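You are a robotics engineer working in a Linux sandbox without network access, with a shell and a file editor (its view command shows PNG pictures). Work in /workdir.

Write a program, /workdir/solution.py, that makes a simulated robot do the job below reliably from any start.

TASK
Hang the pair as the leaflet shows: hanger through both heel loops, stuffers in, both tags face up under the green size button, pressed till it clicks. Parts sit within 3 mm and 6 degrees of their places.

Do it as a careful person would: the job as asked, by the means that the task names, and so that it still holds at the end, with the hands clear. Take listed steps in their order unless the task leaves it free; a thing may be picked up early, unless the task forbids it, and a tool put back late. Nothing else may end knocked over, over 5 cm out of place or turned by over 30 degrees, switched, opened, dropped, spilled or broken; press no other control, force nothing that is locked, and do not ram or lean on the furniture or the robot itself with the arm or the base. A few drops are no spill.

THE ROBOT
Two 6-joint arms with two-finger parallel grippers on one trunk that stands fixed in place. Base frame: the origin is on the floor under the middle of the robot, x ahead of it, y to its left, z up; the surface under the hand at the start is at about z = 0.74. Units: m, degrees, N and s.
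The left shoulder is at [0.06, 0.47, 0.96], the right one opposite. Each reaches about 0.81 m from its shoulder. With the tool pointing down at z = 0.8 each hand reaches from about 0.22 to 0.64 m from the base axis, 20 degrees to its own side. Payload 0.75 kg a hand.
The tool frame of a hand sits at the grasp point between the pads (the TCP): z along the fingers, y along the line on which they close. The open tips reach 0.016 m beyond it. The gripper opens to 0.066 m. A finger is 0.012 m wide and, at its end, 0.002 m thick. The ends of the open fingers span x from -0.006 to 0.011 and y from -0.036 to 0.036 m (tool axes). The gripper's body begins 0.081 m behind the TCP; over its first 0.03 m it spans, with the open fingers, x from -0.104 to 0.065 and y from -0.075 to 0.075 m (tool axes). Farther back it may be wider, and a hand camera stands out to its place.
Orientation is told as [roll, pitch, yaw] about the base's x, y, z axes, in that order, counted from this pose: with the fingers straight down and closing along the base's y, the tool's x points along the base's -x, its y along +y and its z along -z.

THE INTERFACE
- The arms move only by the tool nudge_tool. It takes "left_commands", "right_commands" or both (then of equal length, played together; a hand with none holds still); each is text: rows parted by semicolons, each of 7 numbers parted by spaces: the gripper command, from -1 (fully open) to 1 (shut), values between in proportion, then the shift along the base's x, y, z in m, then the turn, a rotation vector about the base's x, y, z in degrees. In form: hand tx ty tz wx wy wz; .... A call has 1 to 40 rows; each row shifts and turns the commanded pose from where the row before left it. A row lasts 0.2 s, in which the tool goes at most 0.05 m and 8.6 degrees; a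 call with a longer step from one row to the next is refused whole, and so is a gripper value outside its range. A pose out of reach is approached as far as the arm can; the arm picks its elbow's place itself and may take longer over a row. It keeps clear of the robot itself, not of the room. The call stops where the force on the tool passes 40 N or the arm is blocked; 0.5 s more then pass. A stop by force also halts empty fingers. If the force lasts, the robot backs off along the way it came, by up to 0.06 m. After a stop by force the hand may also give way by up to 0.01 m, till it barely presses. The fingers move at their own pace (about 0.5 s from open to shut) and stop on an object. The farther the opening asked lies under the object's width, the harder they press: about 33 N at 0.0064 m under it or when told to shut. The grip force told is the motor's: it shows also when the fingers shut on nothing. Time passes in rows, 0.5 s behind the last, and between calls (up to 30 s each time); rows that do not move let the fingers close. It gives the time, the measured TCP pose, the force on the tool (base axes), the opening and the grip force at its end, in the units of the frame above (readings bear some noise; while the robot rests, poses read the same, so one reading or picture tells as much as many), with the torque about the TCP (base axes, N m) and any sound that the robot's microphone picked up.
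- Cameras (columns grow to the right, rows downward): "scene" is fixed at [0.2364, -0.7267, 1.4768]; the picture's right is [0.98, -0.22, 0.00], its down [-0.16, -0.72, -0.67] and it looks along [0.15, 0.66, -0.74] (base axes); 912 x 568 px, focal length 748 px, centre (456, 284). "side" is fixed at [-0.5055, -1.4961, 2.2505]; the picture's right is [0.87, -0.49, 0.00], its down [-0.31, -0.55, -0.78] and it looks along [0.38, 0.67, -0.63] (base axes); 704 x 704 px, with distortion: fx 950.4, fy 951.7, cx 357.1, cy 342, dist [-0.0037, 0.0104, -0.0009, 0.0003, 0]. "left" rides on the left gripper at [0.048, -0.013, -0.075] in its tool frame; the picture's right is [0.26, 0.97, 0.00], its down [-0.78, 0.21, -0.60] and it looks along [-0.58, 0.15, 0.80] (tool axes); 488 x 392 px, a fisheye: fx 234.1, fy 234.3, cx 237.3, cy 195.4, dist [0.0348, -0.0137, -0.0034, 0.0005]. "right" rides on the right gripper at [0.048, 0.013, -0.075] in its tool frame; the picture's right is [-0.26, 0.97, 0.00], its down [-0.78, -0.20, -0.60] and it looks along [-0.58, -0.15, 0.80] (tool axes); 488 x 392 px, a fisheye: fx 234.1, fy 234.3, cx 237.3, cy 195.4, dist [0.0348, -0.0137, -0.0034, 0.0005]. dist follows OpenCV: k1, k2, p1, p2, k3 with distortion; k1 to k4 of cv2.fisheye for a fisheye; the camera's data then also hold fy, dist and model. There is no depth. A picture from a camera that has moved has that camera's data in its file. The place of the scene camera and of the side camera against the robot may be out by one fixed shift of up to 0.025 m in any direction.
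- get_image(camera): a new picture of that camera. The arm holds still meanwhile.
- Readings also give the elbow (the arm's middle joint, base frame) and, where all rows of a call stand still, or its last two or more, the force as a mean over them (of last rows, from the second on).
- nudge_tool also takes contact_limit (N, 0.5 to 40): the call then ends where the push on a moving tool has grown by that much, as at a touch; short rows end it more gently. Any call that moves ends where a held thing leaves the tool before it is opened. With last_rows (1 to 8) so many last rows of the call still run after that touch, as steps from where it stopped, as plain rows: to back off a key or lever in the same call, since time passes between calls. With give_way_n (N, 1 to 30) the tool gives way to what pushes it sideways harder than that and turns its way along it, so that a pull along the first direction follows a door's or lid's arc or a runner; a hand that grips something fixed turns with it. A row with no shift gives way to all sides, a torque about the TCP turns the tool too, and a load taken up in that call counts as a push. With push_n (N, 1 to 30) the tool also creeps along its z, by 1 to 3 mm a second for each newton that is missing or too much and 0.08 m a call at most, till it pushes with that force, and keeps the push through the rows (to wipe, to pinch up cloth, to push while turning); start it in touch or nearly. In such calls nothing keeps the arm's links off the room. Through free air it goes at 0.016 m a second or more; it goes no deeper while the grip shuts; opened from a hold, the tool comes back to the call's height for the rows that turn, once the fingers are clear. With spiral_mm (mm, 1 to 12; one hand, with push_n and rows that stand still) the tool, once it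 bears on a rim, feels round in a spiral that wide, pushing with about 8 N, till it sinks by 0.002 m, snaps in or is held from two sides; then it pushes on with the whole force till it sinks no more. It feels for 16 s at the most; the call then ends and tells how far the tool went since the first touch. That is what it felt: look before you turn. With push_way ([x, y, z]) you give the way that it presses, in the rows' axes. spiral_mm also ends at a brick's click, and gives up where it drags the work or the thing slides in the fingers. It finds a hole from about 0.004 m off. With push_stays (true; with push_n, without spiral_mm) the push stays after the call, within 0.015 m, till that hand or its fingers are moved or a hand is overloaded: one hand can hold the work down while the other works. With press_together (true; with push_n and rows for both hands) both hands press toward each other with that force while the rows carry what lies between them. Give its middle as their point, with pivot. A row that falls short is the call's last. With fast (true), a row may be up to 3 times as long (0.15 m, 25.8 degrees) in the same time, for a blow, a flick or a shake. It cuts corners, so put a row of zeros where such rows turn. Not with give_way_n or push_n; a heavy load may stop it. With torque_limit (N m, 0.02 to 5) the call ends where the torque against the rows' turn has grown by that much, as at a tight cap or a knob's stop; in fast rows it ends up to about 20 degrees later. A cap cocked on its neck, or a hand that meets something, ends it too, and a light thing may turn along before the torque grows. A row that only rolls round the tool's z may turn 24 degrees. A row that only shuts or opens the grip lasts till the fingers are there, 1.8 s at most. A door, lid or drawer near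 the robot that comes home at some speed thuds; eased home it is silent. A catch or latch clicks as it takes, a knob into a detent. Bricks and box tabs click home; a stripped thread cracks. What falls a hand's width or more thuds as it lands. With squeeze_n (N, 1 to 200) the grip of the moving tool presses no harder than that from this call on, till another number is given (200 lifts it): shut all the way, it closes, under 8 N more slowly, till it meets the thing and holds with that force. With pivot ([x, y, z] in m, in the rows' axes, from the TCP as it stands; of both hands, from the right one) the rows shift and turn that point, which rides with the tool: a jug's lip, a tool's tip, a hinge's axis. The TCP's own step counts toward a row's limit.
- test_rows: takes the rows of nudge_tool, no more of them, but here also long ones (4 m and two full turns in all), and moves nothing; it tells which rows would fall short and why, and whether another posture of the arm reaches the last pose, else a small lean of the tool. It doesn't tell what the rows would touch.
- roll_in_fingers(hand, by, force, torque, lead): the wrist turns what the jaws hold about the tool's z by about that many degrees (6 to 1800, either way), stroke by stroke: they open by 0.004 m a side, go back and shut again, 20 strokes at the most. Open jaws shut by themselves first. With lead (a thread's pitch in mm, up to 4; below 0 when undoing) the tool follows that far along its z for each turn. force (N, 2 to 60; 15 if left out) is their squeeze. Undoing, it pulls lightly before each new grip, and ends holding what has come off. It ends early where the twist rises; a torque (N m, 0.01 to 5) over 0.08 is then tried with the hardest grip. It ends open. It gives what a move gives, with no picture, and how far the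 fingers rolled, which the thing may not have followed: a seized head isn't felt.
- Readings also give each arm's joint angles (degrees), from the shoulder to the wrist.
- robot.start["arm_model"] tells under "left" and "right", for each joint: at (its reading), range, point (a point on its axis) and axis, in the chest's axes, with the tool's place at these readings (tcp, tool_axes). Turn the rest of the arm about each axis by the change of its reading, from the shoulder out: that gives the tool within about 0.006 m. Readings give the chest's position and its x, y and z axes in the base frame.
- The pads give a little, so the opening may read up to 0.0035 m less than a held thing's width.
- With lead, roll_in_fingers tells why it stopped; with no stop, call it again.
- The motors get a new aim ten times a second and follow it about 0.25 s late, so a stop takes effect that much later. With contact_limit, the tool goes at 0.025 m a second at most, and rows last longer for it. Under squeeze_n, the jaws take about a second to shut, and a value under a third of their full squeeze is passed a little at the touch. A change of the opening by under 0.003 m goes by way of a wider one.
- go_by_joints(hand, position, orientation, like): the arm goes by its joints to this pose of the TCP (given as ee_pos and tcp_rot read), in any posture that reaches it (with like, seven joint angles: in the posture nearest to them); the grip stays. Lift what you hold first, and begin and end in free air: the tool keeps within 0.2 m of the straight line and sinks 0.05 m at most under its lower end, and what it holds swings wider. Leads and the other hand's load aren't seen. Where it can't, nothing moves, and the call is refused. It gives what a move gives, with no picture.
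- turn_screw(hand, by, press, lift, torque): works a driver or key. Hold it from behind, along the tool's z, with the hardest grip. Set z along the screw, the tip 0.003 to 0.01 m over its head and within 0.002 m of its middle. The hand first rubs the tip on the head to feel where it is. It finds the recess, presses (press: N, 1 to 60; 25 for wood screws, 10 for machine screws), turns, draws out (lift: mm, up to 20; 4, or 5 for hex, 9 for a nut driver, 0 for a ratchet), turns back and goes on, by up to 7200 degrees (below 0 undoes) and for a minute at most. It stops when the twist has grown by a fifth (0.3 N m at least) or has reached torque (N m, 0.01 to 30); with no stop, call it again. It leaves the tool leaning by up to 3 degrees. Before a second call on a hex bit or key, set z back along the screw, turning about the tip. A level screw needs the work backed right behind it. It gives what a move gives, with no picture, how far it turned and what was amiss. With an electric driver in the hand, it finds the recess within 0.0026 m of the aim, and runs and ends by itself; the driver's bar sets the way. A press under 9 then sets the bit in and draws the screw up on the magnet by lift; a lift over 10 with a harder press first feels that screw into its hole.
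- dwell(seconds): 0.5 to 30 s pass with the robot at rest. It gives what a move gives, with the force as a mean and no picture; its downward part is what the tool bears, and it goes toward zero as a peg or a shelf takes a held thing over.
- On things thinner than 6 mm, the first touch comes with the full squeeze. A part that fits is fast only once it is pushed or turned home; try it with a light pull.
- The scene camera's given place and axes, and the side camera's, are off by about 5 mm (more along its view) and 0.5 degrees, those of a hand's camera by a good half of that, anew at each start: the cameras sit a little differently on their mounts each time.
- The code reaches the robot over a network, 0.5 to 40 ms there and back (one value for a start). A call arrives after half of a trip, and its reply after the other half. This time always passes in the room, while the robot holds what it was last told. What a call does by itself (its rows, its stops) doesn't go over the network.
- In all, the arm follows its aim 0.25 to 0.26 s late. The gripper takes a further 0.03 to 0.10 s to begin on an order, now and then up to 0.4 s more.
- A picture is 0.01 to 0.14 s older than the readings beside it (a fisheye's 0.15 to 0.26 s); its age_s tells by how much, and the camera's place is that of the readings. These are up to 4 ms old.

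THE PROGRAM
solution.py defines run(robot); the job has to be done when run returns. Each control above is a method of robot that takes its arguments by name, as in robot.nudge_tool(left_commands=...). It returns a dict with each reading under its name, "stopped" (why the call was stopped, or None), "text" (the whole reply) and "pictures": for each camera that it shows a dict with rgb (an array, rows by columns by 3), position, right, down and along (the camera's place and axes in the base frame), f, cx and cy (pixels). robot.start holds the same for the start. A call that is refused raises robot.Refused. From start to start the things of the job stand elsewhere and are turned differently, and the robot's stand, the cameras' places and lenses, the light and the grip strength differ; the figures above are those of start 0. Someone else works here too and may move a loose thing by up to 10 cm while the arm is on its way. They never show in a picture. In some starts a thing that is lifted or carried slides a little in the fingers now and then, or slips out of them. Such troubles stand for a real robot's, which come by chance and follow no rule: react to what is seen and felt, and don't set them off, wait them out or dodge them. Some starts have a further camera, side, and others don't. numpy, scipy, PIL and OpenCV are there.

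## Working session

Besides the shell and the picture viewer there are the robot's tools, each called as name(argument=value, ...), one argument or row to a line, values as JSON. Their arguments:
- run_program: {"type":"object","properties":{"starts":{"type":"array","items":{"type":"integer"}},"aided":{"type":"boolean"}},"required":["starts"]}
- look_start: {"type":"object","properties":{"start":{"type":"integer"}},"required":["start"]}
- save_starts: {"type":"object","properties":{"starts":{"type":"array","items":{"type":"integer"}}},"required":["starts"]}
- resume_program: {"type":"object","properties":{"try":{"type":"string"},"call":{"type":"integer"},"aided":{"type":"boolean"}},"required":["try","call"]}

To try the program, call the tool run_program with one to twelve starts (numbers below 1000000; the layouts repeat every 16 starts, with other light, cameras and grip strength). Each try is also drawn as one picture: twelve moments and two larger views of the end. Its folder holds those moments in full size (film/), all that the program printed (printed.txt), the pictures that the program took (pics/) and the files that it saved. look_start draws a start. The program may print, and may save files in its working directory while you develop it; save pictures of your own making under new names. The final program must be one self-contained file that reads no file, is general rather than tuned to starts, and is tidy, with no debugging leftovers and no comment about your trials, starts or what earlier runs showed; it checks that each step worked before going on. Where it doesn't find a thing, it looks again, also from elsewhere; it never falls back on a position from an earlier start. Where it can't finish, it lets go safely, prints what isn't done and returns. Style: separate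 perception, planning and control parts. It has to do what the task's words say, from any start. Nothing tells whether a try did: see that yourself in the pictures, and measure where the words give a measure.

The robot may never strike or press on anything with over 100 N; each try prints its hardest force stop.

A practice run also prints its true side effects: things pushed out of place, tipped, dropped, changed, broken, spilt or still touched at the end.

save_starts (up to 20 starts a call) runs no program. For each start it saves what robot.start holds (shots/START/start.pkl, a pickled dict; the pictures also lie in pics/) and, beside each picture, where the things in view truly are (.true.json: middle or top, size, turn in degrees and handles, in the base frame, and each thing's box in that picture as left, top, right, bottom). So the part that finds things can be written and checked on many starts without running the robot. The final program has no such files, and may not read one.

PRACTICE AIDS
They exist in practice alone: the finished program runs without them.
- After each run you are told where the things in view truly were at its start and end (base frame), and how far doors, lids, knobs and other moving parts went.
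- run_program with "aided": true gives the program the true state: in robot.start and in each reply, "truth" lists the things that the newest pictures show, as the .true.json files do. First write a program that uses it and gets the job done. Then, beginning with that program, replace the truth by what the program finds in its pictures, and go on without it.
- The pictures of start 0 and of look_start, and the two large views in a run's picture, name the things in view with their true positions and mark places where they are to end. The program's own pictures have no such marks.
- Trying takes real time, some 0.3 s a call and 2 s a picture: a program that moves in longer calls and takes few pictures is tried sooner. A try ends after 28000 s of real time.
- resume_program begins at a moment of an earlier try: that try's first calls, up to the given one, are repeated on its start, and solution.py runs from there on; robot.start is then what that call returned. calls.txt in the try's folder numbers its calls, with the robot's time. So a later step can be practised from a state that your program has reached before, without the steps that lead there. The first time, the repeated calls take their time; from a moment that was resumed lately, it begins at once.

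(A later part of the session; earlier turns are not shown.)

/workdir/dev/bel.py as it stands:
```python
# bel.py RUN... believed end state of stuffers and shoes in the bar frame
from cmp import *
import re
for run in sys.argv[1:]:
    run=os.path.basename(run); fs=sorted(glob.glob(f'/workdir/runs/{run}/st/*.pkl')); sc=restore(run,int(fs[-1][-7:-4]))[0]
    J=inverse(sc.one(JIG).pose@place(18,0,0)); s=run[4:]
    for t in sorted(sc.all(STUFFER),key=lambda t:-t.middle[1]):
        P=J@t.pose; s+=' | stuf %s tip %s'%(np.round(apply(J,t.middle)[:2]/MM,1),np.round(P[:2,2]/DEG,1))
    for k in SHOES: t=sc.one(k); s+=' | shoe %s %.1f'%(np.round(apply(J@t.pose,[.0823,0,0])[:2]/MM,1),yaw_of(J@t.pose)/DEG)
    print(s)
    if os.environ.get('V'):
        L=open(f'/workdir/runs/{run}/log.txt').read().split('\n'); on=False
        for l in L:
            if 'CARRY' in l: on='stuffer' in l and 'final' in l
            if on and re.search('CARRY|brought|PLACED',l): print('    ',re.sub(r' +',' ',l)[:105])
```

run_program(
  starts=[1019,1025,1026,1027,1028,1029,1030,1031,1032,1033,1034,1035],
)

```text
start 1019: the program ran to its end; ended at 565 s after 384 calls; force stops 0; side effects: none; picture: runs/035_start1019/film.png
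truly, at the start (base frame, m): studded hanger middle [0.363, 0.286, 0.771], turned -87.0 degrees; kraft tag middle [0.378, 0.187, 0.763], turned -87.0 degrees; barcode tag middle [0.382, 0.122, 0.763], turned -87.0 degrees; light blue trainer middle [0.476, -0.396, 0.782], turned -151.0 degrees; pulp stuffer middle [0.316, -0.022, 0.772], turned 121.0 degrees; light blue trainer middle [0.559, -0.127, 0.782], turned 41.0 degrees; pulp stuffer middle [0.408, -0.228, 0.772], turned 25.0 degrees; green size button middle [0.428, -0.107, 0.748], turned -78.0 degrees; tag rest middle [0.376, 0.222, 0.751], turned -87.0 degrees; yellow size button middle [0.47, 0.17, 0.748], turned -90.0 degrees; red size button middle [0.51, 0.23, 0.748], turned -90.0 degrees; shoe strap middle [0.553, -0.119, 0.802], turned to -0.0 degrees (shut 0.0, open 110.0); shoe strap middle [0.481, -0.404, 0.802], turned to -0.0 degrees (shut 0.0, open 110.0)
truly, at the end (base frame, m): studded hanger middle [0.356, -0.099, 0.819], turned -91.0 degrees; kraft tag middle [0.354, -0.08, 0.815], turned -179.0 degrees; barcode tag middle [0.354, -0.119, 0.816], turned 0.0 degrees; light blue trainer middle [0.483, -0.057, 0.782], turned -89.0 degrees; pulp stuffer middle [0.449, -0.144, 0.795], turned 90.0 degrees; light blue trainer middle [0.482, -0.143, 0.782], turned -90.0 degrees; pulp stuffer middle [0.449, -0.057, 0.795], turned 90.0 degrees; green size button middle [0.354, -0.099, 0.825], turned -90.0 degrees; tag rest middle [0.376, 0.222, 0.751], turned -87.0 degrees
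truly, parts that move: shoe strap turns from 0 (shut) to 110 (open) degrees: -0 at the start, -0 to -0 on the way, -0 at the end; shoe strap turns from 0 (shut) to 110 (open) degrees: -0 at the start, -0 to -0 on the way, -0 at the end; shoe strap turns from 0 (shut) to 110 (open) degrees: -0 at the start, -0 to -0 on the way, -0 at the end; shoe strap turns from 0 (shut) to 110 (open) degrees: -0 at the start, -0 to -0 on the way, -0 at the end; shoe strap turns from 0 (shut) to 110 (open) degrees: -0 at the start, -0 to -0 on the way, -0 at the end; shoe strap turns from 0 (shut) to 110 (open) degrees: -0 at the start, -0 to -0 on the way, -0 at the end; shoe strap turns from 0 (shut) to 110 (open) degrees: -0 at the start, -0 to -0 on the way, -0 at the end; shoe strap turns from 0 (shut) to 110 (open) degrees: -0 at the start, -0 to -0 on the way, -0 at the end
The pair is hung.

start 1025: the program ran to its end; ended at 424 s after 284 calls; force stops 0; side effects: none; picture: runs/035_start1025/film.png
truly, at the start (base frame, m): studded hanger middle [0.352, 0.294, 0.771], turned -81.0 degrees; kraft tag middle [0.377, 0.196, 0.763], turned -81.0 degrees; barcode tag middle [0.388, 0.132, 0.763], turned -81.0 degrees; light blue trainer middle [0.434, -0.474, 0.782], turned -94.0 degrees; pulp stuffer middle [0.261, -0.169, 0.772], turned 27.0 degrees; light blue trainer middle [0.401, -0.258, 0.782], turned -164.0 degrees; pulp stuffer middle [0.601, -0.306, 0.772], turned 46.0 degrees; green size button middle [0.263, 0.268, 0.748], turned 163.0 degrees; shoe strap middle [0.403, -0.268, 0.802], turned to -0.0 degrees (shut 0.0, open 110.0); tag rest middle [0.372, 0.231, 0.751], turned -81.0 degrees; yellow size button middle [0.47, 0.22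, 0.748], turned -90.0 degrees; shoe strap middle [0.443, -0.474, 0.802], turned to -0.0 degrees (shut 0.0, open 110.0); red size button middle [0.51, 0.28, 0.748], turned -90.0 degrees
truly, at the end (base frame, m): studded hanger middle [0.356, -0.051, 0.819], turned -90.0 degrees; kraft tag middle [0.353, -0.03, 0.815], turned -179.0 degrees; barcode tag middle [0.354, -0.07, 0.816], turned 0.0 degrees; light blue trainer middle [0.483, -0.007, 0.782], turned -89.0 degrees; pulp stuffer middle [0.448, -0.01, 0.795], turned -89.0 degrees; light blue trainer middle [0.482, -0.093, 0.782], turned -90.0 degrees; pulp stuffer middle [0.448, -0.091, 0.795], turned 89.0 degrees; green size button middle [0.354, -0.051, 0.825], turned -121.0 degrees; tag rest middle [0.372, 0.231, 0.751], turned -81.0 degrees
truly, parts that move: shoe strap turns from 0 (shut) to 110 (open) degrees: -0 at the start, -0 to -0 on the way, -0 at the end; shoe strap turns from 0 (shut) to 110 (open) degrees: -0 at the start, -0 to -0 on the way, -0 at the end; shoe strap turns from 0 (shut) to 110 (open) degrees: -0 at the start, -0 to -0 on the way, -0 at the end; shoe strap turns from 0 (shut) to 110 (open) degrees: -0 at the start, -0 to -0 on the way, -0 at the end; shoe strap turns from 0 (shut) to 110 (open) degrees: -0 at the start, -0 to -0 on the way, -0 at the end; shoe strap turns from 0 (shut) to 110 (open) degrees: -0 at the start, -0 to -0 on the way, -0 at the end; shoe strap turns from 0 (shut) to 110 (open) degrees: -0 at the start, -0 to -0 on the way, -0 at the end; shoe strap turns from 0 (shut) to 110 (open) degrees: -0 at the start, -0 to -0 on the way, -0 at the end
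The pair is hung.

start 1026: the program ran to its end; ended at 550 s after 378 calls; force stops 0; side effects: none; picture: runs/035_start1026/film.png
truly, at the start (base frame, m): studded hanger middle [0.434, 0.305, 0.771], turned -97.0 degrees; kraft tag middle [0.43, 0.204, 0.763], turned -97.0 degrees; barcode tag middle [0.422, 0.14, 0.763], turned -97.0 degrees; light blue trainer middle [0.657, -0.428, 0.782], turned 103.0 degrees; pulp stuffer middle [0.429, 0.046, 0.772], turned 36.0 degrees; light blue trainer middle [0.566, -0.257, 0.782], turned -44.0 degrees; pulp stuffer middle [0.424, -0.307, 0.772], turned 38.0 degrees; green size button middle [0.499, 0.032, 0.748], turned 81.0 degrees; tag rest middle [0.435, 0.239, 0.751], turned -97.0 degrees; shoe strap middle [0.573, -0.25, 0.802], turned to -0.0 degrees (shut 0.0, open 110.0); yellow size button middle [0.62, 0.17, 0.748], turned -90.0 degrees; red size button middle [0.66, 0.23, 0.748], turned -90.0 degrees
truly, at the end (base frame, m): studded hanger middle [0.506, -0.1, 0.819], turned -90.0 degrees; kraft tag middle [0.505, -0.08, 0.815], turned 180.0 degrees; barcode tag middle [0.505, -0.12, 0.816], turned 0.0 degrees; light blue trainer middle [0.634, -0.057, 0.782], turned -90.0 degrees; pulp stuffer middle [0.597, -0.142, 0.795], turned -89.0 degrees; light blue trainer middle [0.632, -0.144, 0.782], turned -89.0 degrees; pulp stuffer middle [0.598, -0.059, 0.795], turned 91.0 degrees; green size button middle [0.504, -0.1, 0.825], turned 83.0 degrees; tag rest middle [0.435, 0.239, 0.751], turned -97.0 degrees
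truly, parts that move: shoe strap turns from 0 (shut) to 110 (open) degrees: -0 at the start, -0 to -0 on the way, -0 at the end; shoe strap turns from 0 (shut) to 110 (open) degrees: -0 at the start, -0 to -0 on the way, -0 at the end; shoe strap turns from 0 (shut) to 110 (open) degrees: -0 at the start, -0 to -0 on the way, -0 at the end; shoe strap turns from 0 (shut) to 110 (open) degrees: -0 at the start, -0 to -0 on the way, -0 at the end; shoe strap turns from 0 (shut) to 110 (open) degrees: -0 at the start, -0 to -0 on the way, -0 at the end; shoe strap turns from 0 (shut) to 110 (open) degrees: -0 at the start, -0 to -0 on the way, -0 at the end; shoe strap turns from 0 (shut) to 110 (open) degrees: -0 at the start, -0 to -0 on the way, -0 at the end; shoe strap turns from 0 (shut) to 110 (open) degrees: -0 at the start, -0 to -0 on the way, -0 at the end
The pair is hung.

start 1027: the program ran to its end; ended at 441 s after 307 calls; force stops 0; side effects: none; picture: runs/035_start1027/film.png
truly, at the start (base frame, m): studded hanger middle [0.274, 0.126, 0.771], turned -76.0 degrees; kraft tag middle [0.307, 0.031, 0.763], turned -76.0 degrees; barcode tag middle [0.323, -0.032, 0.763], turned -76.0 degrees; light blue trainer middle [0.317, -0.45, 0.782], turned 141.0 degrees; pulp stuffer middle [0.258, -0.247, 0.772], turned -166.0 degrees; light blue trainer middle [0.444, -0.236, 0.782], turned -170.0 degrees; pulp stuffer middle [0.627, -0.23, 0.772], turned -171.0 degrees; green size button middle [0.513, 0.097, 0.748], turned -137.0 degrees; shoe strap middle [0.446, -0.245, 0.802], turned to -0.0 degrees (shut 0.0, open 110.0); tag rest middle [0.299, 0.065, 0.751], turned -76.0 degrees; shoe strap middle [0.311, -0.457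, 0.802], turned to -0.0 degrees (shut 0.0, open 110.0); yellow size button middle [0.47, 0.12, 0.748], turned -90.0 degrees; red size button middle [0.51, 0.18, 0.748], turned -90.0 degrees; leaflet middle [0.785, -0.226, 0.873], turned -95.0 degrees
truly, at the end (base frame, m): studded hanger middle [0.356, -0.151, 0.819], turned -90.0 degrees; kraft tag middle [0.355, -0.13, 0.815], turned -180.0 degrees; barcode tag middle [0.355, -0.171, 0.816], turned 1.0 degrees; light blue trainer middle [0.482, -0.107, 0.782], turned -90.0 degrees; pulp stuffer middle [0.448, -0.106, 0.795], turned -91.0 degrees; light blue trainer middle [0.482, -0.193, 0.782], turned -90.0 degrees; pulp stuffer middle [0.447, -0.194, 0.795], turned 88.0 degrees; green size button middle [0.354, -0.151, 0.825], turned 167.0 degrees; tag rest middle [0.299, 0.065, 0.751], turned -76.0 degrees
truly, parts that move: shoe strap turns from 0 (shut) to 110 (open) degrees: -0 at the start, -0 to -0 on the way, -0 at the end; shoe strap turns from 0 (shut) to 110 (open) degrees: -0 at the start, -0 to -0 on the way, -0 at the end; shoe strap turns from 0 (shut) to 110 (open) degrees: -0 at the start, -0 to -0 on the way, -0 at the end; shoe strap turns from 0 (shut) to 110 (open) degrees: -0 at the start, -0 to -0 on the way, -0 at the end; shoe strap turns from 0 (shut) to 110 (open) degrees: -0 at the start, -0 to -0 on the way, -0 at the end; shoe strap turns from 0 (shut) to 110 (open) degrees: -0 at the start, -0 to -0 on the way, -0 at the end; shoe strap turns from 0 (shut) to 110 (open) degrees: -0 at the start, -0 to -0 on the way, -0 at the end; shoe strap turns from 0 (shut) to 110 (open) degrees: -0 at the start, -0 to -0 on the way, -0 at the end
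The pair is hung.

start 1028: the program ran to its end; ended at 481 s after 338 calls; force stops 0; side effects: none; picture: runs/035_start1028/film.png
truly, at the start (base frame, m): studded hanger middle [0.282, 0.225, 0.771], turned -76.0 degrees; kraft tag middle [0.314, 0.13, 0.763], turned -76.0 degrees; barcode tag middle [0.33, 0.067, 0.763], turned -76.0 degrees; light blue trainer middle [0.34, -0.564, 0.782], turned 165.0 degrees; pulp stuffer middle [0.262, -0.032, 0.772], turned -166.0 degrees; light blue trainer middle [0.498, -0.072, 0.782], turned -119.0 degrees; pulp stuffer middle [0.42, -0.301, 0.772], turned 109.0 degrees; green size button middle [0.253, -0.252, 0.748], turned 40.0 degrees; tag rest middle [0.306, 0.164, 0.751], turned -76.0 degrees; shoe strap middle [0.506, -0.077, 0.802], turned to -0.0 degrees (shut 0.0, open 110.0); yellow size button middle [0.47, 0.12, 0.748], turned -90.0 degrees; red size button middle [0.51, 0.18, 0.748], turned -90.0 degrees; shoe strap middle [0.338, -0.573, 0.802], turned to -0.0 degrees (shut 0.0, open 110.0)
truly, at the end (base frame, m): studded hanger middle [0.356, -0.149, 0.819], turned -91.0 degrees; kraft tag middle [0.355, -0.129, 0.815], turned 179.0 degrees; barcode tag middle [0.354, -0.168, 0.816], turned -1.0 degrees; light blue trainer middle [0.483, -0.107, 0.782], turned -90.0 degrees; pulp stuffer middle [0.447, -0.191, 0.795], turned 89.0 degrees; light blue trainer middle [0.481, -0.193, 0.782], turned -90.0 degrees; pulp stuffer middle [0.449, -0.106, 0.795], turned 90.0 degrees; green size button middle [0.354, -0.149, 0.825], turned 37.0 degrees; tag rest middle [0.306, 0.164, 0.751], turned -76.0 degrees
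truly, parts that move: shoe strap turns from 0 (shut) to 110 (open) degrees: -0 at the start, -0 to -0 on the way, -0 at the end; shoe strap turns from 0 (shut) to 110 (open) degrees: -0 at the start, -0 to -0 on the way, -0 at the end; shoe strap turns from 0 (shut) to 110 (open) degrees: -0 at the start, -0 to -0 on the way, -0 at the end; shoe strap turns from 0 (shut) to 110 (open) degrees: -0 at the start, -0 to -0 on the way, -0 at the end; shoe strap turns from 0 (shut) to 110 (open) degrees: -0 at the start, -0 to -0 on the way, -0 at the end; shoe strap turns from 0 (shut) to 110 (open) degrees: -0 at the start, -0 to -0 on the way, -0 at the end; shoe strap turns from 0 (shut) to 110 (open) degrees: -0 at the start, -0 to -0 on the way, -0 at the end; shoe strap turns from 0 (shut) to 110 (open) degrees: -0 at the start, -0 to -0 on the way, -0 at the end
The pair is hung.

start 1029: the program ran to its end; ended at 562 s after 372 calls; force stops 0; side effects: none; picture: runs/035_start1029/film.png
truly, at the start (base frame, m): studded hanger middle [0.406, 0.348, 0.771], turned -97.0 degrees; kraft tag middle [0.403, 0.247, 0.763], turned -97.0 degrees; barcode tag middle [0.395, 0.183, 0.763], turned -97.0 degrees; light blue trainer middle [0.515, -0.291, 0.782], turned 85.0 degrees; pulp stuffer middle [0.439, -0.128, 0.772], turned 74.0 degrees; light blue trainer middle [0.656, 0.036, 0.782], turned -61.0 degrees; pulp stuffer middle [0.445, -0.192, 0.772], turned -86.0 degrees; green size button middle [0.506, -0.124, 0.748], turned -66.0 degrees; shoe strap middle [0.506, -0.291, 0.802], turned to -0.0 degrees (shut 0.0, open 110.0); shoe strap middle [0.665, 0.04, 0.802], turned to -0.0 degrees (shut 0.0, open 110.0); tag rest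 middle [0.407, 0.282, 0.751], turned -97.0 degrees
truly, at the end (base frame, m): studded hanger middle [0.456, 0.0, 0.819], turned -91.0 degrees; kraft tag middle [0.455, 0.021, 0.815], turned -179.0 degrees; barcode tag middle [0.455, -0.019, 0.816], turned 1.0 degrees; light blue trainer middle [0.583, 0.043, 0.782], turned -90.0 degrees; pulp stuffer middle [0.548, 0.045, 0.795], turned 90.0 degrees; light blue trainer middle [0.582, -0.042, 0.782], turned -90.0 degrees; pulp stuffer middle [0.548, -0.043, 0.795], turned -90.0 degrees; green size button middle [0.454, 0.0, 0.825], turned -68.0 degrees; tag rest middle [0.407, 0.282, 0.751], turned -97.0 degrees
truly, parts that move: shoe strap turns from 0 (shut) to 110 (open) degrees: -0 at the start, -0 to -0 on the way, -0 at the end; shoe strap turns from 0 (shut) to 110 (open) degrees: -0 at the start, -0 to -0 on the way, -0 at the end; shoe strap turns from 0 (shut) to 110 (open) degrees: -0 at the start, -0 to -0 on the way, -0 at the end; shoe strap turns from 0 (shut) to 110 (open) degrees: -0 at the start, -0 to -0 on the way, -0 at the end; shoe strap turns from 0 (shut) to 110 (open) degrees: -0 at the start, -0 to -0 on the way, -0 at the end; shoe strap turns from 0 (shut) to 110 (open) degrees: -0 at the start, -0 to -0 on the way, -0 at the end; shoe strap turns from 0 (shut) to 110 (open) degrees: -0 at the start, -0 to -0 on the way, -0 at the end; shoe strap turns from 0 (shut) to 110 (open) degrees: -0 at the start, -0 to -0 on the way, -0 at the end
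The pair is hung.

start 1030: the program ran to its end; ended at 358 s after 246 calls; force stops 0; side effects: none; picture: runs/035_start1030/film.png
truly, at the start (base frame, m): studded hanger middle [0.3, 0.268, 0.771], turned -101.0 degrees; kraft tag middle [0.289, 0.168, 0.763], turned -101.0 degrees; barcode tag middle [0.276, 0.104, 0.763], turned -101.0 degrees; light blue trainer middle [0.296, -0.459, 0.782], turned -135.0 degrees; pulp stuffer middle [0.318, 0.003, 0.772], turned -83.0 degrees; light blue trainer middle [0.347, -0.254, 0.782], turned -74.0 degrees; pulp stuffer middle [0.485, -0.256, 0.772], turned 37.0 degrees; green size button middle [0.387, 0.233, 0.748], turned 85.0 degrees; shoe strap middle [0.356, -0.252, 0.802], turned to -0.0 degrees (shut 0.0, open 110.0); tag rest middle [0.296, 0.202, 0.751], turned -101.0 degrees; yellow size button middle [0.42, 0.17, 0.748], turned -90.0 degrees; leaflet middle [0.67, -0.139, 0.873], turned -103.0 degrees; shoe strap middle [0.303, -0.465, 0.802], turned to -0.0 degrees (shut 0.0, open 110.0); red size button middle [0.46, 0.23, 0.748], turned -90.0 degrees
truly, at the end (base frame, m): studded hanger middle [0.306, -0.101, 0.819], turned -89.0 degrees; kraft tag middle [0.304, -0.082, 0.815], turned -179.0 degrees; barcode tag middle [0.305, -0.121, 0.816], turned 1.0 degrees; light blue trainer middle [0.432, -0.056, 0.782], turned -90.0 degrees; pulp stuffer middle [0.398, -0.056, 0.795], turned -90.0 degrees; light blue trainer middle [0.432, -0.143, 0.782], turned -90.0 degrees; pulp stuffer middle [0.397, -0.141, 0.795], turned 89.0 degrees; green size button middle [0.304, -0.101, 0.825], turned 145.0 degrees; tag rest middle [0.296, 0.202, 0.751], turned -101.0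 degrees; shoe strap middle [0.442, -0.143, 0.802], turned to -0.0 degrees (shut 0.0, open 110.0); yellow size button middle [0.42, 0.17, 0.748], turned -90.0 degrees; red size button middle [0.46, 0.23, 0.748], turned -90.0 degrees
truly, parts that move: shoe strap turns from 0 (shut) to 110 (open) degrees: -0 at the start, -0 to -0 on the way, -0 at the end; shoe strap turns from 0 (shut) to 110 (open) degrees: -0 at the start, -0 to -0 on the way, -0 at the end; shoe strap turns from 0 (shut) to 110 (open) degrees: -0 at the start, -0 to -0 on the way, -0 at the end; shoe strap turns from 0 (shut) to 110 (open) degrees: -0 at the start, -0 to -0 on the way, -0 at the end; shoe strap turns from 0 (shut) to 110 (open) degrees: -0 at the start, -0 to -0 on the way, -0 at the end; shoe strap turns from 0 (shut) to 110 (open) degrees: -0 at the start, -0 to -0 on the way, -0 at the end; shoe strap turns from 0 (shut) to 110 (open) degrees: -0 at the start, -0 to -0 on the way, -0 at the end; shoe strap turns from 0 (shut) to 110 (open) degrees: -0 at the start, -0 to -0 on the way, -0 at the end
The pair is hung.

start 1031: the program ran to its end; ended at 424 s after 285 calls; force stops 0; side effects: none; picture: runs/035_start1031/film.png
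truly, at the start (base frame, m): studded hanger middle [0.309, 0.47, 0.771], turned -101.0 degrees; kraft tag middle [0.299, 0.37, 0.763], turned -101.0 degrees; barcode tag middle [0.287, 0.306, 0.763], turned -101.0 degrees; light blue trainer middle [0.504, -0.214, 0.782], turned -97.0 degrees; pulp stuffer middle [0.31, -0.057, 0.772], turned 23.0 degrees; light blue trainer middle [0.517, -0.04, 0.782], turned -153.0 degrees; pulp stuffer middle [0.381, -0.311, 0.772], turned -45.0 degrees; green size button middle [0.306, 0.149, 0.748], turned 10.0 degrees; shoe strap middle [0.521, -0.049, 0.802], turned to -0.0 degrees (shut 0.0, open 110.0); shoe strap middle [0.513, -0.215, 0.802], turned to -0.0 degrees (shut 0.0, open 110.0); yellow size button middle [0.47, 0.32, 0.748], turned -90.0 degrees; red size button middle [0.51, 0.38, 0.748], turned -90.0 degrees; tag rest middle [0.306, 0.404, 0.751], turned -101.0 degrees; leaflet middle [0.756, 0.018, 0.873], turned -81.0 degrees
truly, at the end (base frame, m): studded hanger middle [0.356, 0.049, 0.819], turned -90.0 degrees; kraft tag middle [0.355, 0.07, 0.815], turned 178.0 degrees; barcode tag middle [0.355, 0.029, 0.816], turned 0.0 degrees; light blue trainer middle [0.483, 0.093, 0.782], turned -90.0 degrees; pulp stuffer middle [0.448, 0.091, 0.795], turned 91.0 degrees; light blue trainer middle [0.483, 0.006, 0.782], turned -91.0 degrees; pulp stuffer middle [0.448, 0.008, 0.795], turned -90.0 degrees; green size button middle [0.354, 0.049, 0.825], turned 8.0 degrees; tag rest middle [0.306, 0.404, 0.751], turned -101.0 degrees
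truly, parts that move: shoe strap turns from 0 (shut) to 110 (open) degrees: -0 at the start, -0 to -0 on the way, -0 at the end; shoe strap turns from 0 (shut) to 110 (open) degrees: -0 at the start, -0 to -0 on the way, -0 at the end; shoe strap turns from 0 (shut) to 110 (open) degrees: -0 at the start, -0 to -0 on the way, -0 at the end; shoe strap turns from 0 (shut) to 110 (open) degrees: -0 at the start, -0 to -0 on the way, -0 at the end; shoe strap turns from 0 (shut) to 110 (open) degrees: -0 at the start, -0 to -0 on the way, -0 at the end; shoe strap turns from 0 (shut) to 110 (open) degrees: -0 at the start, -0 to -0 on the way, -0 at the end; shoe strap turns from 0 (shut) to 110 (open) degrees: -0 at the start, -0 to -0 on the way, -0 at the end; shoe strap turns from 0 (shut) to 110 (open) degrees: -0 at the start, -0 to -0 on the way, -0 at the end
The pair is hung.

start 1032: the program ran to its end; ended at 392 s after 268 calls; force stops 0; side effects: none; picture: runs/035_start1032/film.png
truly, at the start (base frame, m): studded hanger middle [0.33, 0.369, 0.771], turned -88.0 degrees; kraft tag middle [0.342, 0.27, 0.763], turned -88.0 degrees; barcode tag middle [0.344, 0.205, 0.763], turned -88.0 degrees; light blue trainer middle [0.527, -0.42, 0.782], turned -2.0 degrees; pulp stuffer middle [0.44, -0.185, 0.772], turned -142.0 degrees; light blue trainer middle [0.267, -0.192, 0.782], turned -150.0 degrees; pulp stuffer middle [0.447, -0.394, 0.772], turned 60.0 degrees; green size button middle [0.306, 0.126, 0.748], turned -69.0 degrees; yellow size button middle [0.42, 0.22, 0.748], turned -90.0 degrees; shoe strap middle [0.272, -0.2, 0.802], turned to -0.0 degrees (shut 0.0, open 110.0); tag rest middle [0.341, 0.305,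 0.751], turned -88.0 degrees; red size button middle [0.46, 0.28, 0.748], turned -90.0 degrees; leaflet middle [0.7, -0.083, 0.873], turned -97.0 degrees; shoe strap middle [0.527, -0.411, 0.802], turned to -0.0 degrees (shut 0.0, open 110.0)
truly, at the end (base frame, m): studded hanger middle [0.306, -0.049, 0.819], turned -90.0 degrees; kraft tag middle [0.304, -0.03, 0.815], turned -180.0 degrees; barcode tag middle [0.304, -0.069, 0.816], turned 0.0 degrees; light blue trainer middle [0.432, -0.006, 0.782], turned -89.0 degrees; pulp stuffer middle [0.399, -0.006, 0.795], turned -89.0 degrees; light blue trainer middle [0.432, -0.093, 0.782], turned -90.0 degrees; pulp stuffer middle [0.398, -0.093, 0.795], turned 88.0 degrees; green size button middle [0.304, -0.049, 0.825], turned -22.0 degrees; tag rest middle [0.341, 0.304, 0.751], turned -88.0 degrees; yellow size button middle [0.42, 0.22, 0.748], turned -90.0 degrees; shoe strap middle [0.442, -0.093, 0.802], turned to -0.0 degrees (shut 0.0, open 110.0)
truly, parts that move: shoe strap turns from 0 (shut) to 110 (open) degrees: -0 at the start, -0 to -0 on the way, -0 at the end; shoe strap turns from 0 (shut) to 110 (open) degrees: -0 at the start, -0 to -0 on the way, -0 at the end; shoe strap turns from 0 (shut) to 110 (open) degrees: -0 at the start, -0 to -0 on the way, -0 at the end; shoe strap turns from 0 (shut) to 110 (open) degrees: -0 at the start, -0 to -0 on the way, -0 at the end; shoe strap turns from 0 (shut) to 110 (open) degrees: -0 at the start, -0 to -0 on the way, -0 at the end; shoe strap turns from 0 (shut) to 110 (open) degrees: -0 at the start, -0 to -0 on the way, -0 at the end; shoe strap turns from 0 (shut) to 110 (open) degrees: -0 at the start, -0 to -0 on the way, -0 at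 the end; shoe strap turns from 0 (shut) to 110 (open) degrees: -0 at the start, -0 to -0 on the way, -0 at the end
The pair is hung.

start 1033: the program ran to its end; ended at 483 s after 307 calls; force stops 0; side effects: none; picture: runs/035_start1033/film.png
truly, at the start (base frame, m): studded hanger middle [0.375, 0.263, 0.771], turned -92.0 degrees; kraft tag middle [0.38, 0.163, 0.763], turned -92.0 degrees; barcode tag middle [0.378, 0.098, 0.763], turned -92.0 degrees; light blue trainer middle [0.609, -0.344, 0.782], turned -124.0 degrees; pulp stuffer middle [0.394, 0.027, 0.772], turned -70.0 degrees; light blue trainer middle [0.529, -0.091, 0.782], turned -14.0 degrees; pulp stuffer middle [0.549, -0.48, 0.772], turned -27.0 degrees; green size button middle [0.422, -0.159, 0.748], turned -59.0 degrees; tag rest middle [0.382, 0.198, 0.751], turned -92.0 degrees; shoe strap middle [0.532, -0.082, 0.802], turned to -0.0 degrees (shut 0.0, open 110.0); yellow size button middle [0.52, 0.22, 0.748], turned -90.0 degrees; shoe strap middle [0.617, -0.349, 0.802], turned to -0.0 degrees (shut 0.0, open 110.0); red size button middle [0.56, 0.28, 0.748], turned -90.0 degrees
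truly, at the end (base frame, m): studded hanger middle [0.406, -0.049, 0.819], turned -90.0 degrees; kraft tag middle [0.405, -0.03, 0.815], turned 180.0 degrees; barcode tag middle [0.405, -0.07, 0.816], turned 0.0 degrees; light blue trainer middle [0.532, -0.007, 0.782], turned -90.0 degrees; pulp stuffer middle [0.498, -0.094, 0.795], turned -90.0 degrees; light blue trainer middle [0.532, -0.094, 0.782], turned -90.0 degrees; pulp stuffer middle [0.5, -0.006, 0.795], turned -88.0 degrees; green size button middle [0.405, -0.049, 0.825], turned -58.0 degrees; tag rest middle [0.382, 0.198, 0.751], turned -92.0 degrees
truly, parts that move: shoe strap turns from 0 (shut) to 110 (open) degrees: -0 at the start, -0 to -0 on the way, -0 at the end; shoe strap turns from 0 (shut) to 110 (open) degrees: -0 at the start, -0 to -0 on the way, -0 at the end; shoe strap turns from 0 (shut) to 110 (open) degrees: -0 at the start, -0 to -0 on the way, -0 at the end; shoe strap turns from 0 (shut) to 110 (open) degrees: -0 at the start, -0 to -0 on the way, -0 at the end; shoe strap turns from 0 (shut) to 110 (open) degrees: -0 at the start, -0 to -0 on the way, -0 at the end; shoe strap turns from 0 (shut) to 110 (open) degrees: -0 at the start, -0 to -0 on the way, -0 at the end; shoe strap turns from 0 (shut) to 110 (open) degrees: -0 at the start, -0 to -0 on the way, -0 at the end; shoe strap turns from 0 (shut) to 110 (open) degrees: -0 at the start, -0 to -0 on the way, -0 at the end
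The pair is hung.

start 1034: the program ran to its end; ended at 435 s after 311 calls; force stops 0; side effects: none; picture: runs/035_start1034/film.png
truly, at the start (base frame, m): studded hanger middle [0.352, 0.333, 0.771], turned -86.0 degrees; kraft tag middle [0.369, 0.234, 0.763], turned -86.0 degrees; barcode tag middle [0.374, 0.169, 0.763], turned -86.0 degrees; light blue trainer middle [0.52, -0.419, 0.782], turned -41.0 degrees; pulp stuffer middle [0.341, -0.311, 0.772], turned -10.0 degrees; light blue trainer middle [0.521, -0.207, 0.782], turned -157.0 degrees; pulp stuffer middle [0.31, -0.196, 0.772], turned -107.0 degrees; green size button middle [0.395, 0.076, 0.748], turned 32.0 degrees; tag rest middle [0.366, 0.269, 0.751], turned -86.0 degrees; shoe strap middle [0.524, -0.216, 0.802], turned to -0.0 degrees (shut 0.0, open 110.0); yellow size button middle [0.52, 0.22, 0.748], turned -90.0 degrees; red size button middle [0.56, 0.28, 0.748], turned -90.0 degrees; shoe strap middle [0.526, -0.412, 0.802], turned to -0.0 degrees (shut 0.0, open 110.0)
truly, at the end (base frame, m): studded hanger middle [0.406, -0.051, 0.819], turned -88.0 degrees; kraft tag middle [0.404, -0.032, 0.815], turned -179.0 degrees; barcode tag middle [0.405, -0.072, 0.816], turned 1.0 degrees; light blue trainer middle [0.532, -0.008, 0.782], turned -89.0 degrees; pulp stuffer middle [0.498, -0.007, 0.795], turned -90.0 degrees; light blue trainer middle [0.532, -0.093, 0.782], turned -90.0 degrees; pulp stuffer middle [0.498, -0.094, 0.795], turned -90.0 degrees; green size button middle [0.404, -0.051, 0.825], turned 51.0 degrees; tag rest middle [0.366, 0.269, 0.751], turned -86.0 degrees
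truly, parts that move: shoe strap turns from 0 (shut) to 110 (open) degrees: -0 at the start, -0 to -0 on the way, -0 at the end; shoe strap turns from 0 (shut) to 110 (open) degrees: -0 at the start, -0 to -0 on the way, -0 at the end; shoe strap turns from 0 (shut) to 110 (open) degrees: -0 at the start, -0 to -0 on the way, -0 at the end; shoe strap turns from 0 (shut) to 110 (open) degrees: -0 at the start, -0 to -0 on the way, -0 at the end; shoe strap turns from 0 (shut) to 110 (open) degrees: -0 at the start, -0 to -0 on the way, -0 at the end; shoe strap turns from 0 (shut) to 110 (open) degrees: -0 at the start, -0 to -0 on the way, -0 at the end; shoe strap turns from 0 (shut) to 110 (open) degrees: -0 at the start, -0 to -0 on the way, -0 at the end; shoe strap turns from 0 (shut) to 110 (open) degrees: -0 at the start, -0 to -0 on the way, -0 at the end
The pair is hung.

start 1035: the program ran to its end; ended at 527 s after 385 calls; force stops 0; side effects: none; picture: runs/035_start1035/film.png
truly, at the start (base frame, m): studded hanger middle [0.363, 0.286, 0.771], turned -87.0 degrees; kraft tag middle [0.378, 0.187, 0.763], turned -87.0 degrees; barcode tag middle [0.382, 0.122, 0.763], turned -87.0 degrees; light blue trainer middle [0.476, -0.396, 0.782], turned -151.0 degrees; pulp stuffer middle [0.316, -0.022, 0.772], turned 121.0 degrees; light blue trainer middle [0.559, -0.127, 0.782], turned 41.0 degrees; pulp stuffer middle [0.408, -0.228, 0.772], turned 25.0 degrees; green size button middle [0.428, -0.107, 0.748], turned -78.0 degrees; tag rest middle [0.376, 0.222, 0.751], turned -87.0 degrees; yellow size button middle [0.47, 0.17, 0.748], turned -90.0 degrees; red size button middle [0.51, 0.23, 0.748], turned -90.0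 degrees; shoe strap middle [0.553, -0.12, 0.802], turned to -0.0 degrees (shut 0.0, open 110.0); shoe strap middle [0.481, -0.404, 0.802], turned to -0.0 degrees (shut 0.0, open 110.0)
truly, at the end (base frame, m): studded hanger middle [0.356, -0.1, 0.819], turned -90.0 degrees; kraft tag middle [0.355, -0.08, 0.815], turned 180.0 degrees; barcode tag middle [0.355, -0.12, 0.816], turned 0.0 degrees; light blue trainer middle [0.482, -0.056, 0.782], turned -90.0 degrees; pulp stuffer middle [0.448, -0.141, 0.795], turned 90.0 degrees; light blue trainer middle [0.482, -0.143, 0.782], turned -89.0 degrees; pulp stuffer middle [0.448, -0.055, 0.795], turned 90.0 degrees; green size button middle [0.354, -0.1, 0.825], turned -92.0 degrees; tag rest middle [0.376, 0.222, 0.751], turned -87.0 degrees
truly, parts that move: shoe strap turns from 0 (shut) to 110 (open) degrees: -0 at the start, -0 to -0 on the way, -0 at the end; shoe strap turns from 0 (shut) to 110 (open) degrees: -0 at the start, -0 to -0 on the way, -0 at the end; shoe strap turns from 0 (shut) to 110 (open) degrees: -0 at the start, -0 to -0 on the way, -0 at the end; shoe strap turns from 0 (shut) to 110 (open) degrees: -0 at the start, -0 to -0 on the way, -0 at the end; shoe strap turns from 0 (shut) to 110 (open) degrees: -0 at the start, -0 to -0 on the way, -0 at the end; shoe strap turns from 0 (shut) to 110 (open) degrees: -0 at the start, -0 to -0 on the way, -0 at the end; shoe strap turns from 0 (shut) to 110 (open) degrees: -0 at the start, -0 to -0 on the way, -0 at the end; shoe strap turns from 0 (shut) to 110 (open) degrees: -0 at the start, -0 to -0 on the way, -0 at the end
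The pair is hung.
```

```bash
cd /workdir; ls runs/035_start1025/; cat dev/sm.sh; cd dev; python bel.py 035 2>&1 | tail -40; cd ..; for r in runs/035_*; do echo $r $(grep -c CARRY $r/log.txt) $(grep -E "SETBACK|BRINGFAIL|UNLOAD|EXC|REFIND|GOREF|GOSTOP" $r/log.txt | cut -c1-110 | tr '\n' '|') $(grep END $r/log.txt| tail -1); done
```

```text
calls.txt
film
film.png
log.txt
pics
printed.txt
solution.py
st
#!/bin/bash
for d in "$@"; do echo "== $d"; grep -E "SETBACK|PLACED|CARRY|EXC|BRING|UNLOAD|brought|REFIND|END|TEXT|GOREF|GOSTOP|SQUARED" /workdir/runs/$d/log.txt | cut -c1-${W:-160} | head -${N:-60}; done
Traceback (most recent call last):
  File "/workdir/dev/bel.py", line 5, in <module>
    run=os.path.basename(run); fs=sorted(glob.glob(f'/workdir/runs/{run}/st/*.pkl')); sc=restore(run,int(fs[-1][-7:-4]))[0]
                                                                                                         ~~^^^^
IndexError: list index out of range
runs/035_start1019 13 97.6 BRINGFAIL the right shoe has slipped| 97.6 SETBACK left shoe : the right shoe has slipped| 97.6 UNLOAD right shoe| 564.6 END cpu 74 pics 150 calls 384 rss ['269464']
runs/035_start1025 9 154.7 BRINGFAIL the right shoe has slipped| 154.7 SETBACK right shoe : the right shoe has slipped| 154.7 UNLOAD right shoe| 424.2 END cpu 48 pics 107 calls 284 rss ['246176']
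runs/035_start1026 13 91.6 SETBACK left shoe : the left shoe has moved| 234.4 SETBACK stuffer : the stuffer has moved| 549.4 END cpu 68 pics 142 calls 378 rss ['253124']
runs/035_start1027 10 440.9 END cpu 56 pics 121 calls 307 rss ['264244']
runs/035_start1028 11 480.2 END cpu 62 pics 130 calls 338 rss ['259336']
runs/035_start1029 11 561.8 END cpu 74 pics 134 calls 372 rss ['246016']
runs/035_start1030 8 357.7 END cpu 42 pics 98 calls 246 rss ['246904']
runs/035_start1031 10 123.7 SETBACK left shoe : the left shoe has moved| 423.8 END cpu 58 pics 111 calls 285 rss ['263204']
runs/035_start1032 9 391.6 END cpu 45 pics 105 calls 268 rss ['261996']
runs/035_start1033 10 482.4 END cpu 54 pics 117 calls 307 rss ['253616']
runs/035_start1034 8 434.2 END cpu 62 pics 109 calls 311 rss ['245972']
runs/035_start1035 15 148.9 SETBACK left shoe : the left shoe has moved| 160.7 SETBACK left shoe : the left shoe has moved| 176.2 BRINGFAIL the left shoe has slipped| 176.2 SETBACK left shoe : the left shoe has slipped| 176.2 UNLOAD left shoe| 177.6 UNLOADFAIL the right arm was stopped: stopped in row 1 (right hand): the held thing left the tool; the | 178.4 UNLOAD left shoe| 526.6 END cpu 76 pics 159 calls 385 rss ['267848']
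```

```bash
cd /workdir/dev && python bel.py $(cd ../runs; ls -d 035_*) 2>&1 | tail -40; cd ..; for r in 1019 1025 1035; do grep -E "SETBACK|PLACED|CARRY|EXC|BRING|UNLOAD|REFIND|TEXT|discover" runs/035_start$r/log.txt | cut -c1-190 | sed -n 1,40p | grep -v "discover.*\['scene'" | head -26; echo; done
```

```text
start1019 | stuf [48.5 43. ] tip [1.9 2.4] | stuf [ 48.3 -44.1] tip [ 2.5 -2. ] | shoe [82.8 41.8] 0.6 | shoe [ 82.4 -42.2] 0.1
start1025 | stuf [47.7 40.5] tip [ 1.7 -1.8] | stuf [ 48.2 -41.1] tip [1.5 1.1] | shoe [83.4 42.7] 0.4 | shoe [ 82.6 -42.7] -0.3
start1026 | stuf [47.9 40.7] tip [ 2.5 -1.5] | stuf [ 46.8 -41.5] tip [2.  0.8] | shoe [83.7 42. ] -0.7 | shoe [ 82.  -43.2] 0.2
start1027 | stuf [47.6 44.3] tip [1.7 1.3] | stuf [ 47.2 -43.6] tip [ 1.9 -2.2] | shoe [81.9 42.2] 0.1 | shoe [ 82.2 -41.6] -0.1
start1028 | stuf [49.  44.2] tip [1.8 1.1] | stuf [ 47.4 -41. ] tip [1.6 1.8] | shoe [82.8 42.6] 0.6 | shoe [ 81.3 -42.3] 0.4
start1029 | stuf [47.6 44.6] tip [2.7 2. ] | stuf [ 47.3 -43.6] tip [ 2.9 -3. ] | shoe [83.4 42.4] -0.1 | shoe [ 82.4 -42.1] -0.0
start1030 | stuf [48.  43.7] tip [1.7 2.2] | stuf [ 47.8 -40.8] tip [1.6 1.2] | shoe [82.6 43.6] 0.4 | shoe [ 82.7 -42.5] 0.1
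start1031 | stuf [48.4 40.8] tip [ 1.4 -2.3] | stuf [ 47.7 -41.7] tip [1.3 1.9] | shoe [82.8 42.1] -0.0 | shoe [ 83.7 -43.4] -0.6
start1032 | stuf [48.6 44.3] tip [1.4 2. ] | stuf [ 47.7 -43.4] tip [ 1.5 -1.8] | shoe [82.5 43.4] 0.9 | shoe [ 82.9 -42.6] -0.2
start1033 | stuf [49.5 44.2] tip [2.1 1.6] | stuf [ 47.7 -44.1] tip [ 2.7 -1.9] | shoe [82.8 42. ] 0.3 | shoe [ 82.5 -43.4] 0.0
start1034 | stuf [47.8 43. ] tip [2.6 1.8] | stuf [ 47.9 -43.6] tip [ 2.6 -2.4] | shoe [82.2 41.2] 0.3 | shoe [ 82.3 -41.9] -0.0
start1035 | stuf [48.2 44.5] tip [1.7 1.8] | stuf [ 47.9 -41.7] tip [1.9 2.2] | shoe [82.2 43.2] 0.3 | shoe [ 82.  -42.4] 0.4
  21.4 CARRY hanger left final tip [-28.   0.   9.] lean 30b roll 0 cost 3.4 from [388. 295. 762.] 3 to [379. -93. 810.] -0 call 9
  62.2 PLACED hanger 0.3 mm 0.6 0.3 deg [-0.12  0.2  -0.31]
  62.2 CARRY right shoe right aside tip [64.  0. 48.] lean 14c roll 10 cost 6.4 from [ 610. -185.  740.] 132 to [ 335. -215.  740.] -113 call 37
  97.6   BRINGFAIL the right shoe has slipped
  97.6 SETBACK left shoe : the right shoe has slipped
  97.6 UNLOAD right shoe
 103.6   discover right shoe ['right', 'scene', 'side'] True [ 629. -187.  741.] 134 tilt 0
 114.5 CARRY right shoe right aside tip [56.  0. 48.] lean 31c roll 10 cost 8.4 from [ 629. -186.  741.] 134 to [ 385. -320.  740.] 135 call 68
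 160.1 PLACED right shoe 1.3 mm 0.6 0.3 deg [ 1.12 -0.07 -0.63]
 160.1 CARRY green button right aside tip [0. 0. 7.] lean 10b roll 0 cost 2.8 from [ 430. -102.  740.] 1 to [ 485. -250.  740.] -15 call 93
 188.8 PLACED green button 0.5 mm 0.0 0.2 deg [-0.38 -0.2  -0.04]
 188.8 CARRY left shoe right final tip [64.  0. 48.] lean 20b roll 0 cost 2.1 from [ 438. -320.  740.] -60 to [403. -52. 740.] 0 call 115
 239.6 PLACED left shoe 0.5 mm 0.5 0.4 deg [ 0.3  -0.16 -0.67]
 239.6 CARRY stuffer right aside tip [ 0.  0. 52.] lean 0b roll 0 cost 1.0 from [ 410. -224.  740.] 114 to [ 460. -320.  740.] -158 call 150
 274.0 PLACED stuffer 0.8 mm 0.2 0.3 deg [ 0.4  -0.44  0.39]
 274.0 CARRY right shoe right final tip [64.  0. 48.] lean 5b roll 0 cost 0.6 from [ 384. -320.  740.] 136 to [ 402. -138.  740.] 0 call 172
 322.4 PLACED right shoe 0.7 mm 0.3 0.4 deg [ 0.41  0.46 -0.32]
 322.4 CARRY stuffer right final tip [ 0.  0. 52.] lean 20c roll 0 cost 1.7 from [ 458. -319.  740.] -157 to [448. -53. 764.] -179 call 203
 367.4 PLACED stuffer 0.9 mm 0.5 1.7 deg [-0.    0.05  0.16]
 367.4 CARRY stuffer right final tip [ 0.  0. 52.] lean 25c roll 0 cost 1.9 from [317. -18. 740.] 31 to [ 448. -138.  764.] 0 call 235
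 404.7 PLACED stuffer 0.5 mm 0.2 1.6 deg [0.19 0.47 0.15]
 404.7 CARRY kraft tag left final tip [-36.   0.  -3.] lean 25c roll 0 cost 4.0 from [398. 192. 762.] 4 to [356. -96. 814.] -90 call 264
 446.2 PLACED kraft tag 0.1 mm 0.3 0.2 deg [ 0.09 -0.17  0.15]
 446.2 CARRY barcode tag left aside tip [-36.   0.  -3.] lean 0b roll 0 cost 4.8 from [402. 128. 762.] 4 to [392. 144. 762.] 64 call 294
 476.1 PLACED barcode tag 0.5 mm 0.1 0.2 deg [0.3  0.17 0.36]
 476.1 CARRY barcode tag right final tip [-41.   0.  -3.] lean 35c roll 0 cost 4.8 from [391. 144. 762.] 64 to [355. -96. 815.] 90 call 317

  21.2 CARRY hanger left final tip [-28.   0.   9.] lean 25b roll 0 cost 2.9 from [377. 296. 762.] 9 to [380. -53. 810.] 0 call 9
  60.6 PLACED hanger 0.3 mm 0.5 0.2 deg [-0.31  0.18 -0.09]
  60.6 CARRY left shoe right final tip [64.  0. 48.] lean 18b roll -10 cost 6.3 from [ 352. -476.  740.] -4 to [401. -11. 740.] -0 call 37
 136.4 PLACED left shoe 1.1 mm 0.0 0.5 deg [ 1.3   0.07 -0.05]
 136.4 CARRY right shoe right final tip [64.  0. 48.] lean 10b roll 0 cost 0.8 from [ 378. -184.  740.] -74 to [400. -95. 740.] -0 call 75
 154.7   BRINGFAIL the right shoe has slipped
 154.7 SETBACK right shoe : the right shoe has slipped
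 154.7 UNLOAD right shoe
 159.9   discover right shoe ['right', 'scene', 'side'] True [ 375. -174.  742.] -75 tilt 0
 167.8 CARRY right shoe right final tip [48.  0. 48.] lean 10c roll 0 cost 1.5 from [ 375. -174.  742.] -75 to [399. -95. 740.] -0 call 102
 212.3 PLACED right shoe 0.6 mm 0.1 0.1 deg [ 0.02 -0.4  -0.19]
 212.3 CARRY stuffer right final tip [ 0.  0. 52.] lean 25c roll 0 cost 3.0 from [ 260. -172.  740.] 115 to [446. -10. 764.] 0 call 133
 254.6 PLACED stuffer 2.1 mm 0.5 1.5 deg [-0.39 -1.27 -0.08]
 254.6 CARRY stuffer right final tip [ 0.  0. 52.] lean 15b roll 0 cost 1.4 from [ 600. -310.  740.] 138 to [446. -95. 764.] 180 call 163
 291.8 PLACED stuffer 2.0 mm 0.3 1.7 deg [-0.5  -1.04  0.22]
 291.8 CARRY kraft tag left final tip [-41.   0.  -3.] lean 30c roll 0 cost 3.0 from [397. 197. 762.] 9 to [353. -53. 814.] -90 call 190
 330.2 PLACED kraft tag 0.7 mm 1.0 0.1 deg [-0.59  0.78  0.03]
 330.2 CARRY barcode tag left final tip [-41.   0.  -3.] lean 25b roll 0 cost 6.0 from [407. 132. 762.] 9 to [354. -52. 815.] 90 call 218
 367.7 PLACED barcode tag 1.3 mm 0.2 0.4 deg [-0.37  0.16  1.28]
 367.7 CARRY green button left final tip [0. 0. 7.] lean 20b roll 0 cost 1.6 from [264. 266. 740.] 0 to [354. -53. 816.] 75 call 246
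 407.8    TEXT None ['heard: snap']
 416.0 PLACED green button 0.4 mm 0.0 0.2 deg [-0.32 -0.08  0.27]

  21.7 CARRY hanger left final tip [-28.   0.   9.] lean 30b roll 0 cost 3.5 from [387. 295. 762.] 3 to [379. -93. 810.] -0 call 9
  67.6 PLACED hanger 0.9 mm 0.3 0.2 deg [-0.51  0.48 -0.44]
  67.6 CARRY right shoe right aside tip [64.  0. 48.] lean 14c roll 10 cost 6.7 from [ 611. -183.  740.] 132 to [ 335. -215.  740.] -113 call 42
 111.2 PLACED right shoe 1.5 mm 0.2 0.5 deg [ 1.41 -1.36 -0.07]
 111.2 CARRY green button right aside tip [0. 0. 7.] lean 10b roll 0 cost 2.7 from [ 428. -103.  740.] -1 to [ 485. -250.  740.] -15 call 66
 139.2 PLACED green button 0.6 mm 0.0 0.4 deg [0.66 0.24 0.01]
 139.2 CARRY left shoe right final tip [64.  0. 48.] lean 20b roll 0 cost 2.1 from [ 437. -320.  740.] -60 to [401. -53. 740.] 0 call 88
 148.9 SETBACK left shoe : the left shoe has moved
 154.2 CARRY left shoe right final tip [64.  0. 48.] lean 21b roll -5 cost 2.3 from [ 429. -352.  752.] -63 to [401. -53. 740.] 0 call 96
 160.7 SETBACK left shoe : the left shoe has moved
 163.2 CARRY left shoe right final tip [64.  0. 48.] lean 25b roll 0 cost 2.2 from [ 431. -379.  745.] -62 to [400. -53. 740.] 0 call 103
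 176.2   BRINGFAIL the left shoe has slipped
 176.2 SETBACK left shoe : the left shoe has slipped
 176.2 UNLOAD left shoe
 176.9    TEXT stopped in row 1 (right hand): the held thing left the tool; the commanded pose is now the measured one []
 177.6 UNLOADFAIL the right arm was stopped: stopped in row 1 (right hand): the held thing left the tool; the commanded pose is now the measured one
 178.4 UNLOAD left shoe
 183.5   discover left shoe ['right', 'scene', 'side'] True [ 437. -368.  740.] -63 tilt 1
 193.0 CARRY left shoe right final tip [56.  0. 48.] lean 25c roll 0 cost 2.6 from [ 436. -368.  740.] -63 to [400. -53. 740.] 0 call 131
 241.0 PLACED left shoe 2.0 mm 0.1 0.3 deg [-0.35  1.63 -0.3 ]
 241.0 CARRY left shoe right final tip [56.  0. 48.] lean 25c roll 0 cost 2.7 from [400. -52. 740.] 1 to [400. -53. 740.] 0 call 162
 259.3 PLACED left shoe 0.7 mm 0.0 0.5 deg [ 0.14  0.51 -0.5 ]
 259.3 CARRY stuffer right aside tip [ 0.  0. 52.] lean 0b roll 0 cost 0.7 from [ 409. -224.  740.] 114 to [ 410. -250.  740.] 112 call 180
 283.8 PLACED stuffer 1.1 mm 0.1 0.5 deg [ 1.39 -0.15 -0.01]
 283.8 CARRY right shoe right final tip [64.  0. 48.] lean 5b roll 0 cost 0.6 from [ 334. -216.  741.] -112 to [ 401. -139.  740.] 0 call 200
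 325.6 PLACED right shoe 0.1 mm 0.5 0.3 deg [ 0.05 -0.57 -0.31]
```

```bash
cd /workdir/dev && cat tip2.py; cat bel.py; ls ../runs | tail -50 | tr '\n' ' '
```

```text
from cmp import *
import re
R=[]
for run in sorted(glob.glob('/workdir/runs/03[1-9]_*')):
    run=os.path.basename(run); L=open(f'/workdir/runs/{run}/log.txt').read().split('\n'); pics=[]; on=False
    for l in L:
        if 'CARRY' in l: on='stuffer' in l and 'final' in l; pics=[]; head=l; nb=0
        m=re.search(r'pic (\d+) call \d+ (left|right)',l)
        if m: pics.append(int(m.group(1)))
        if 'brought' in l: nb+=1
        if on and 'PLACED' in l:
            on=False
            sc,d,_=restore(run,pics[-2]); i=d['watched'][0]; t=sc.things[i]
            if not t.held: continue
            sh=min((sc.one(k) for k in SHOES),key=lambda s:np.linalg.norm(s.middle-t.middle)); sd=1 if sh.kind is LEFT_SHOE else -1; j=sc.things.index(sh)
            eye=apply(inverse(t.pose),sc.cameras[d['camera']].pose[:3,3])-(0,0,.06); ang=math.degrees(math.atan2(np.linalg.norm(eye[:2]),eye[2]))
            def f(sc):
                P=inverse(sc.things[j].pose)@sc.things[i].pose; Q=inverse(sc.one(JIG).pose@place(18.3,42.7*sd,0))@sc.things[j].pose
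                return np.r_[P[:2,3]/MM*(1,sd),apply(P,t.kind.mesh.centre)[:2]/MM*(1,sd),apply(Q,[.047,0,0])[:2]/MM*(1,sd)-(47,0)]
            a,b,c=f(restore(run,pics[0],'before')[0]),f(sc),f(restore(run,pics[-1])[0])
            corr=re.search(r'from \[.* (739|74\d)\.\]',head) is None
            R.append(np.r_[int(run[:3]),int(run.split('start')[1]),corr,ang,nb,b[:2],c[:4],c[4:]-a[4:],a[4:]])
R=np.array(R); np.save('/tmp/tip2.npy',R)
# bel.py RUN... believed end state of stuffers and shoes in the bar frame
from cmp import *
import re
for run in sys.argv[1:]:
    run=os.path.basename(run); fs=sorted(glob.glob(f'/workdir/runs/{run}/st/*.pkl')); sc=restore(run,int(fs[-1][-7:-4]))[0]
    J=inverse(sc.one(JIG).pose@place(18,0,0)); s=run[4:]
    for t in sorted(sc.all(STUFFER),key=lambda t:-t.middle[1]):
        P=J@t.pose; s+=' | stuf %s tip %s'%(np.round(apply(J,t.middle)[:2]/MM,1),np.round(P[:2,2]/DEG,1))
    for k in SHOES: t=sc.one(k); s+=' | shoe %s %.1f'%(np.round(apply(J@t.pose,[.0823,0,0])[:2]/MM,1),yaw_of(J@t.pose)/DEG)
    print(s)
    if os.environ.get('V'):
        L=open(f'/workdir/runs/{run}/log.txt').read().split('\n'); on=False
        for l in L:
            if 'CARRY' in l: on='stuffer' in l and 'final' in l
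            if on and re.search('CARRY|brought|PLACED',l): print('    ',re.sub(r' +',' ',l)[:105])
031_start42 031_start43 031_start44 031_start45 031_start46 031_start47 032_start45 032_start48 032_start49 032_start50 032_start51 032_start52 032_start53 032_start54 033_start1001 033_start1002 033_start1003 033_start1004 033_start1005 033_start1006 033_start1007 033_start1008 033_start1009 033_start1010 033_start1011 033_start1012 034_start1013 034_start1014 034_start1015 034_start1016 034_start1017 034_start1018 034_start1019 034_start1020 034_start1021 034_start1022 034_start1023 034_start1024 035_start1019 035_start1025 035_start1026 035_start1027 035_start1028 035_start1029 035_start1030 035_start1031 035_start1032 035_start1033 035_start1034 035_start1035 
```

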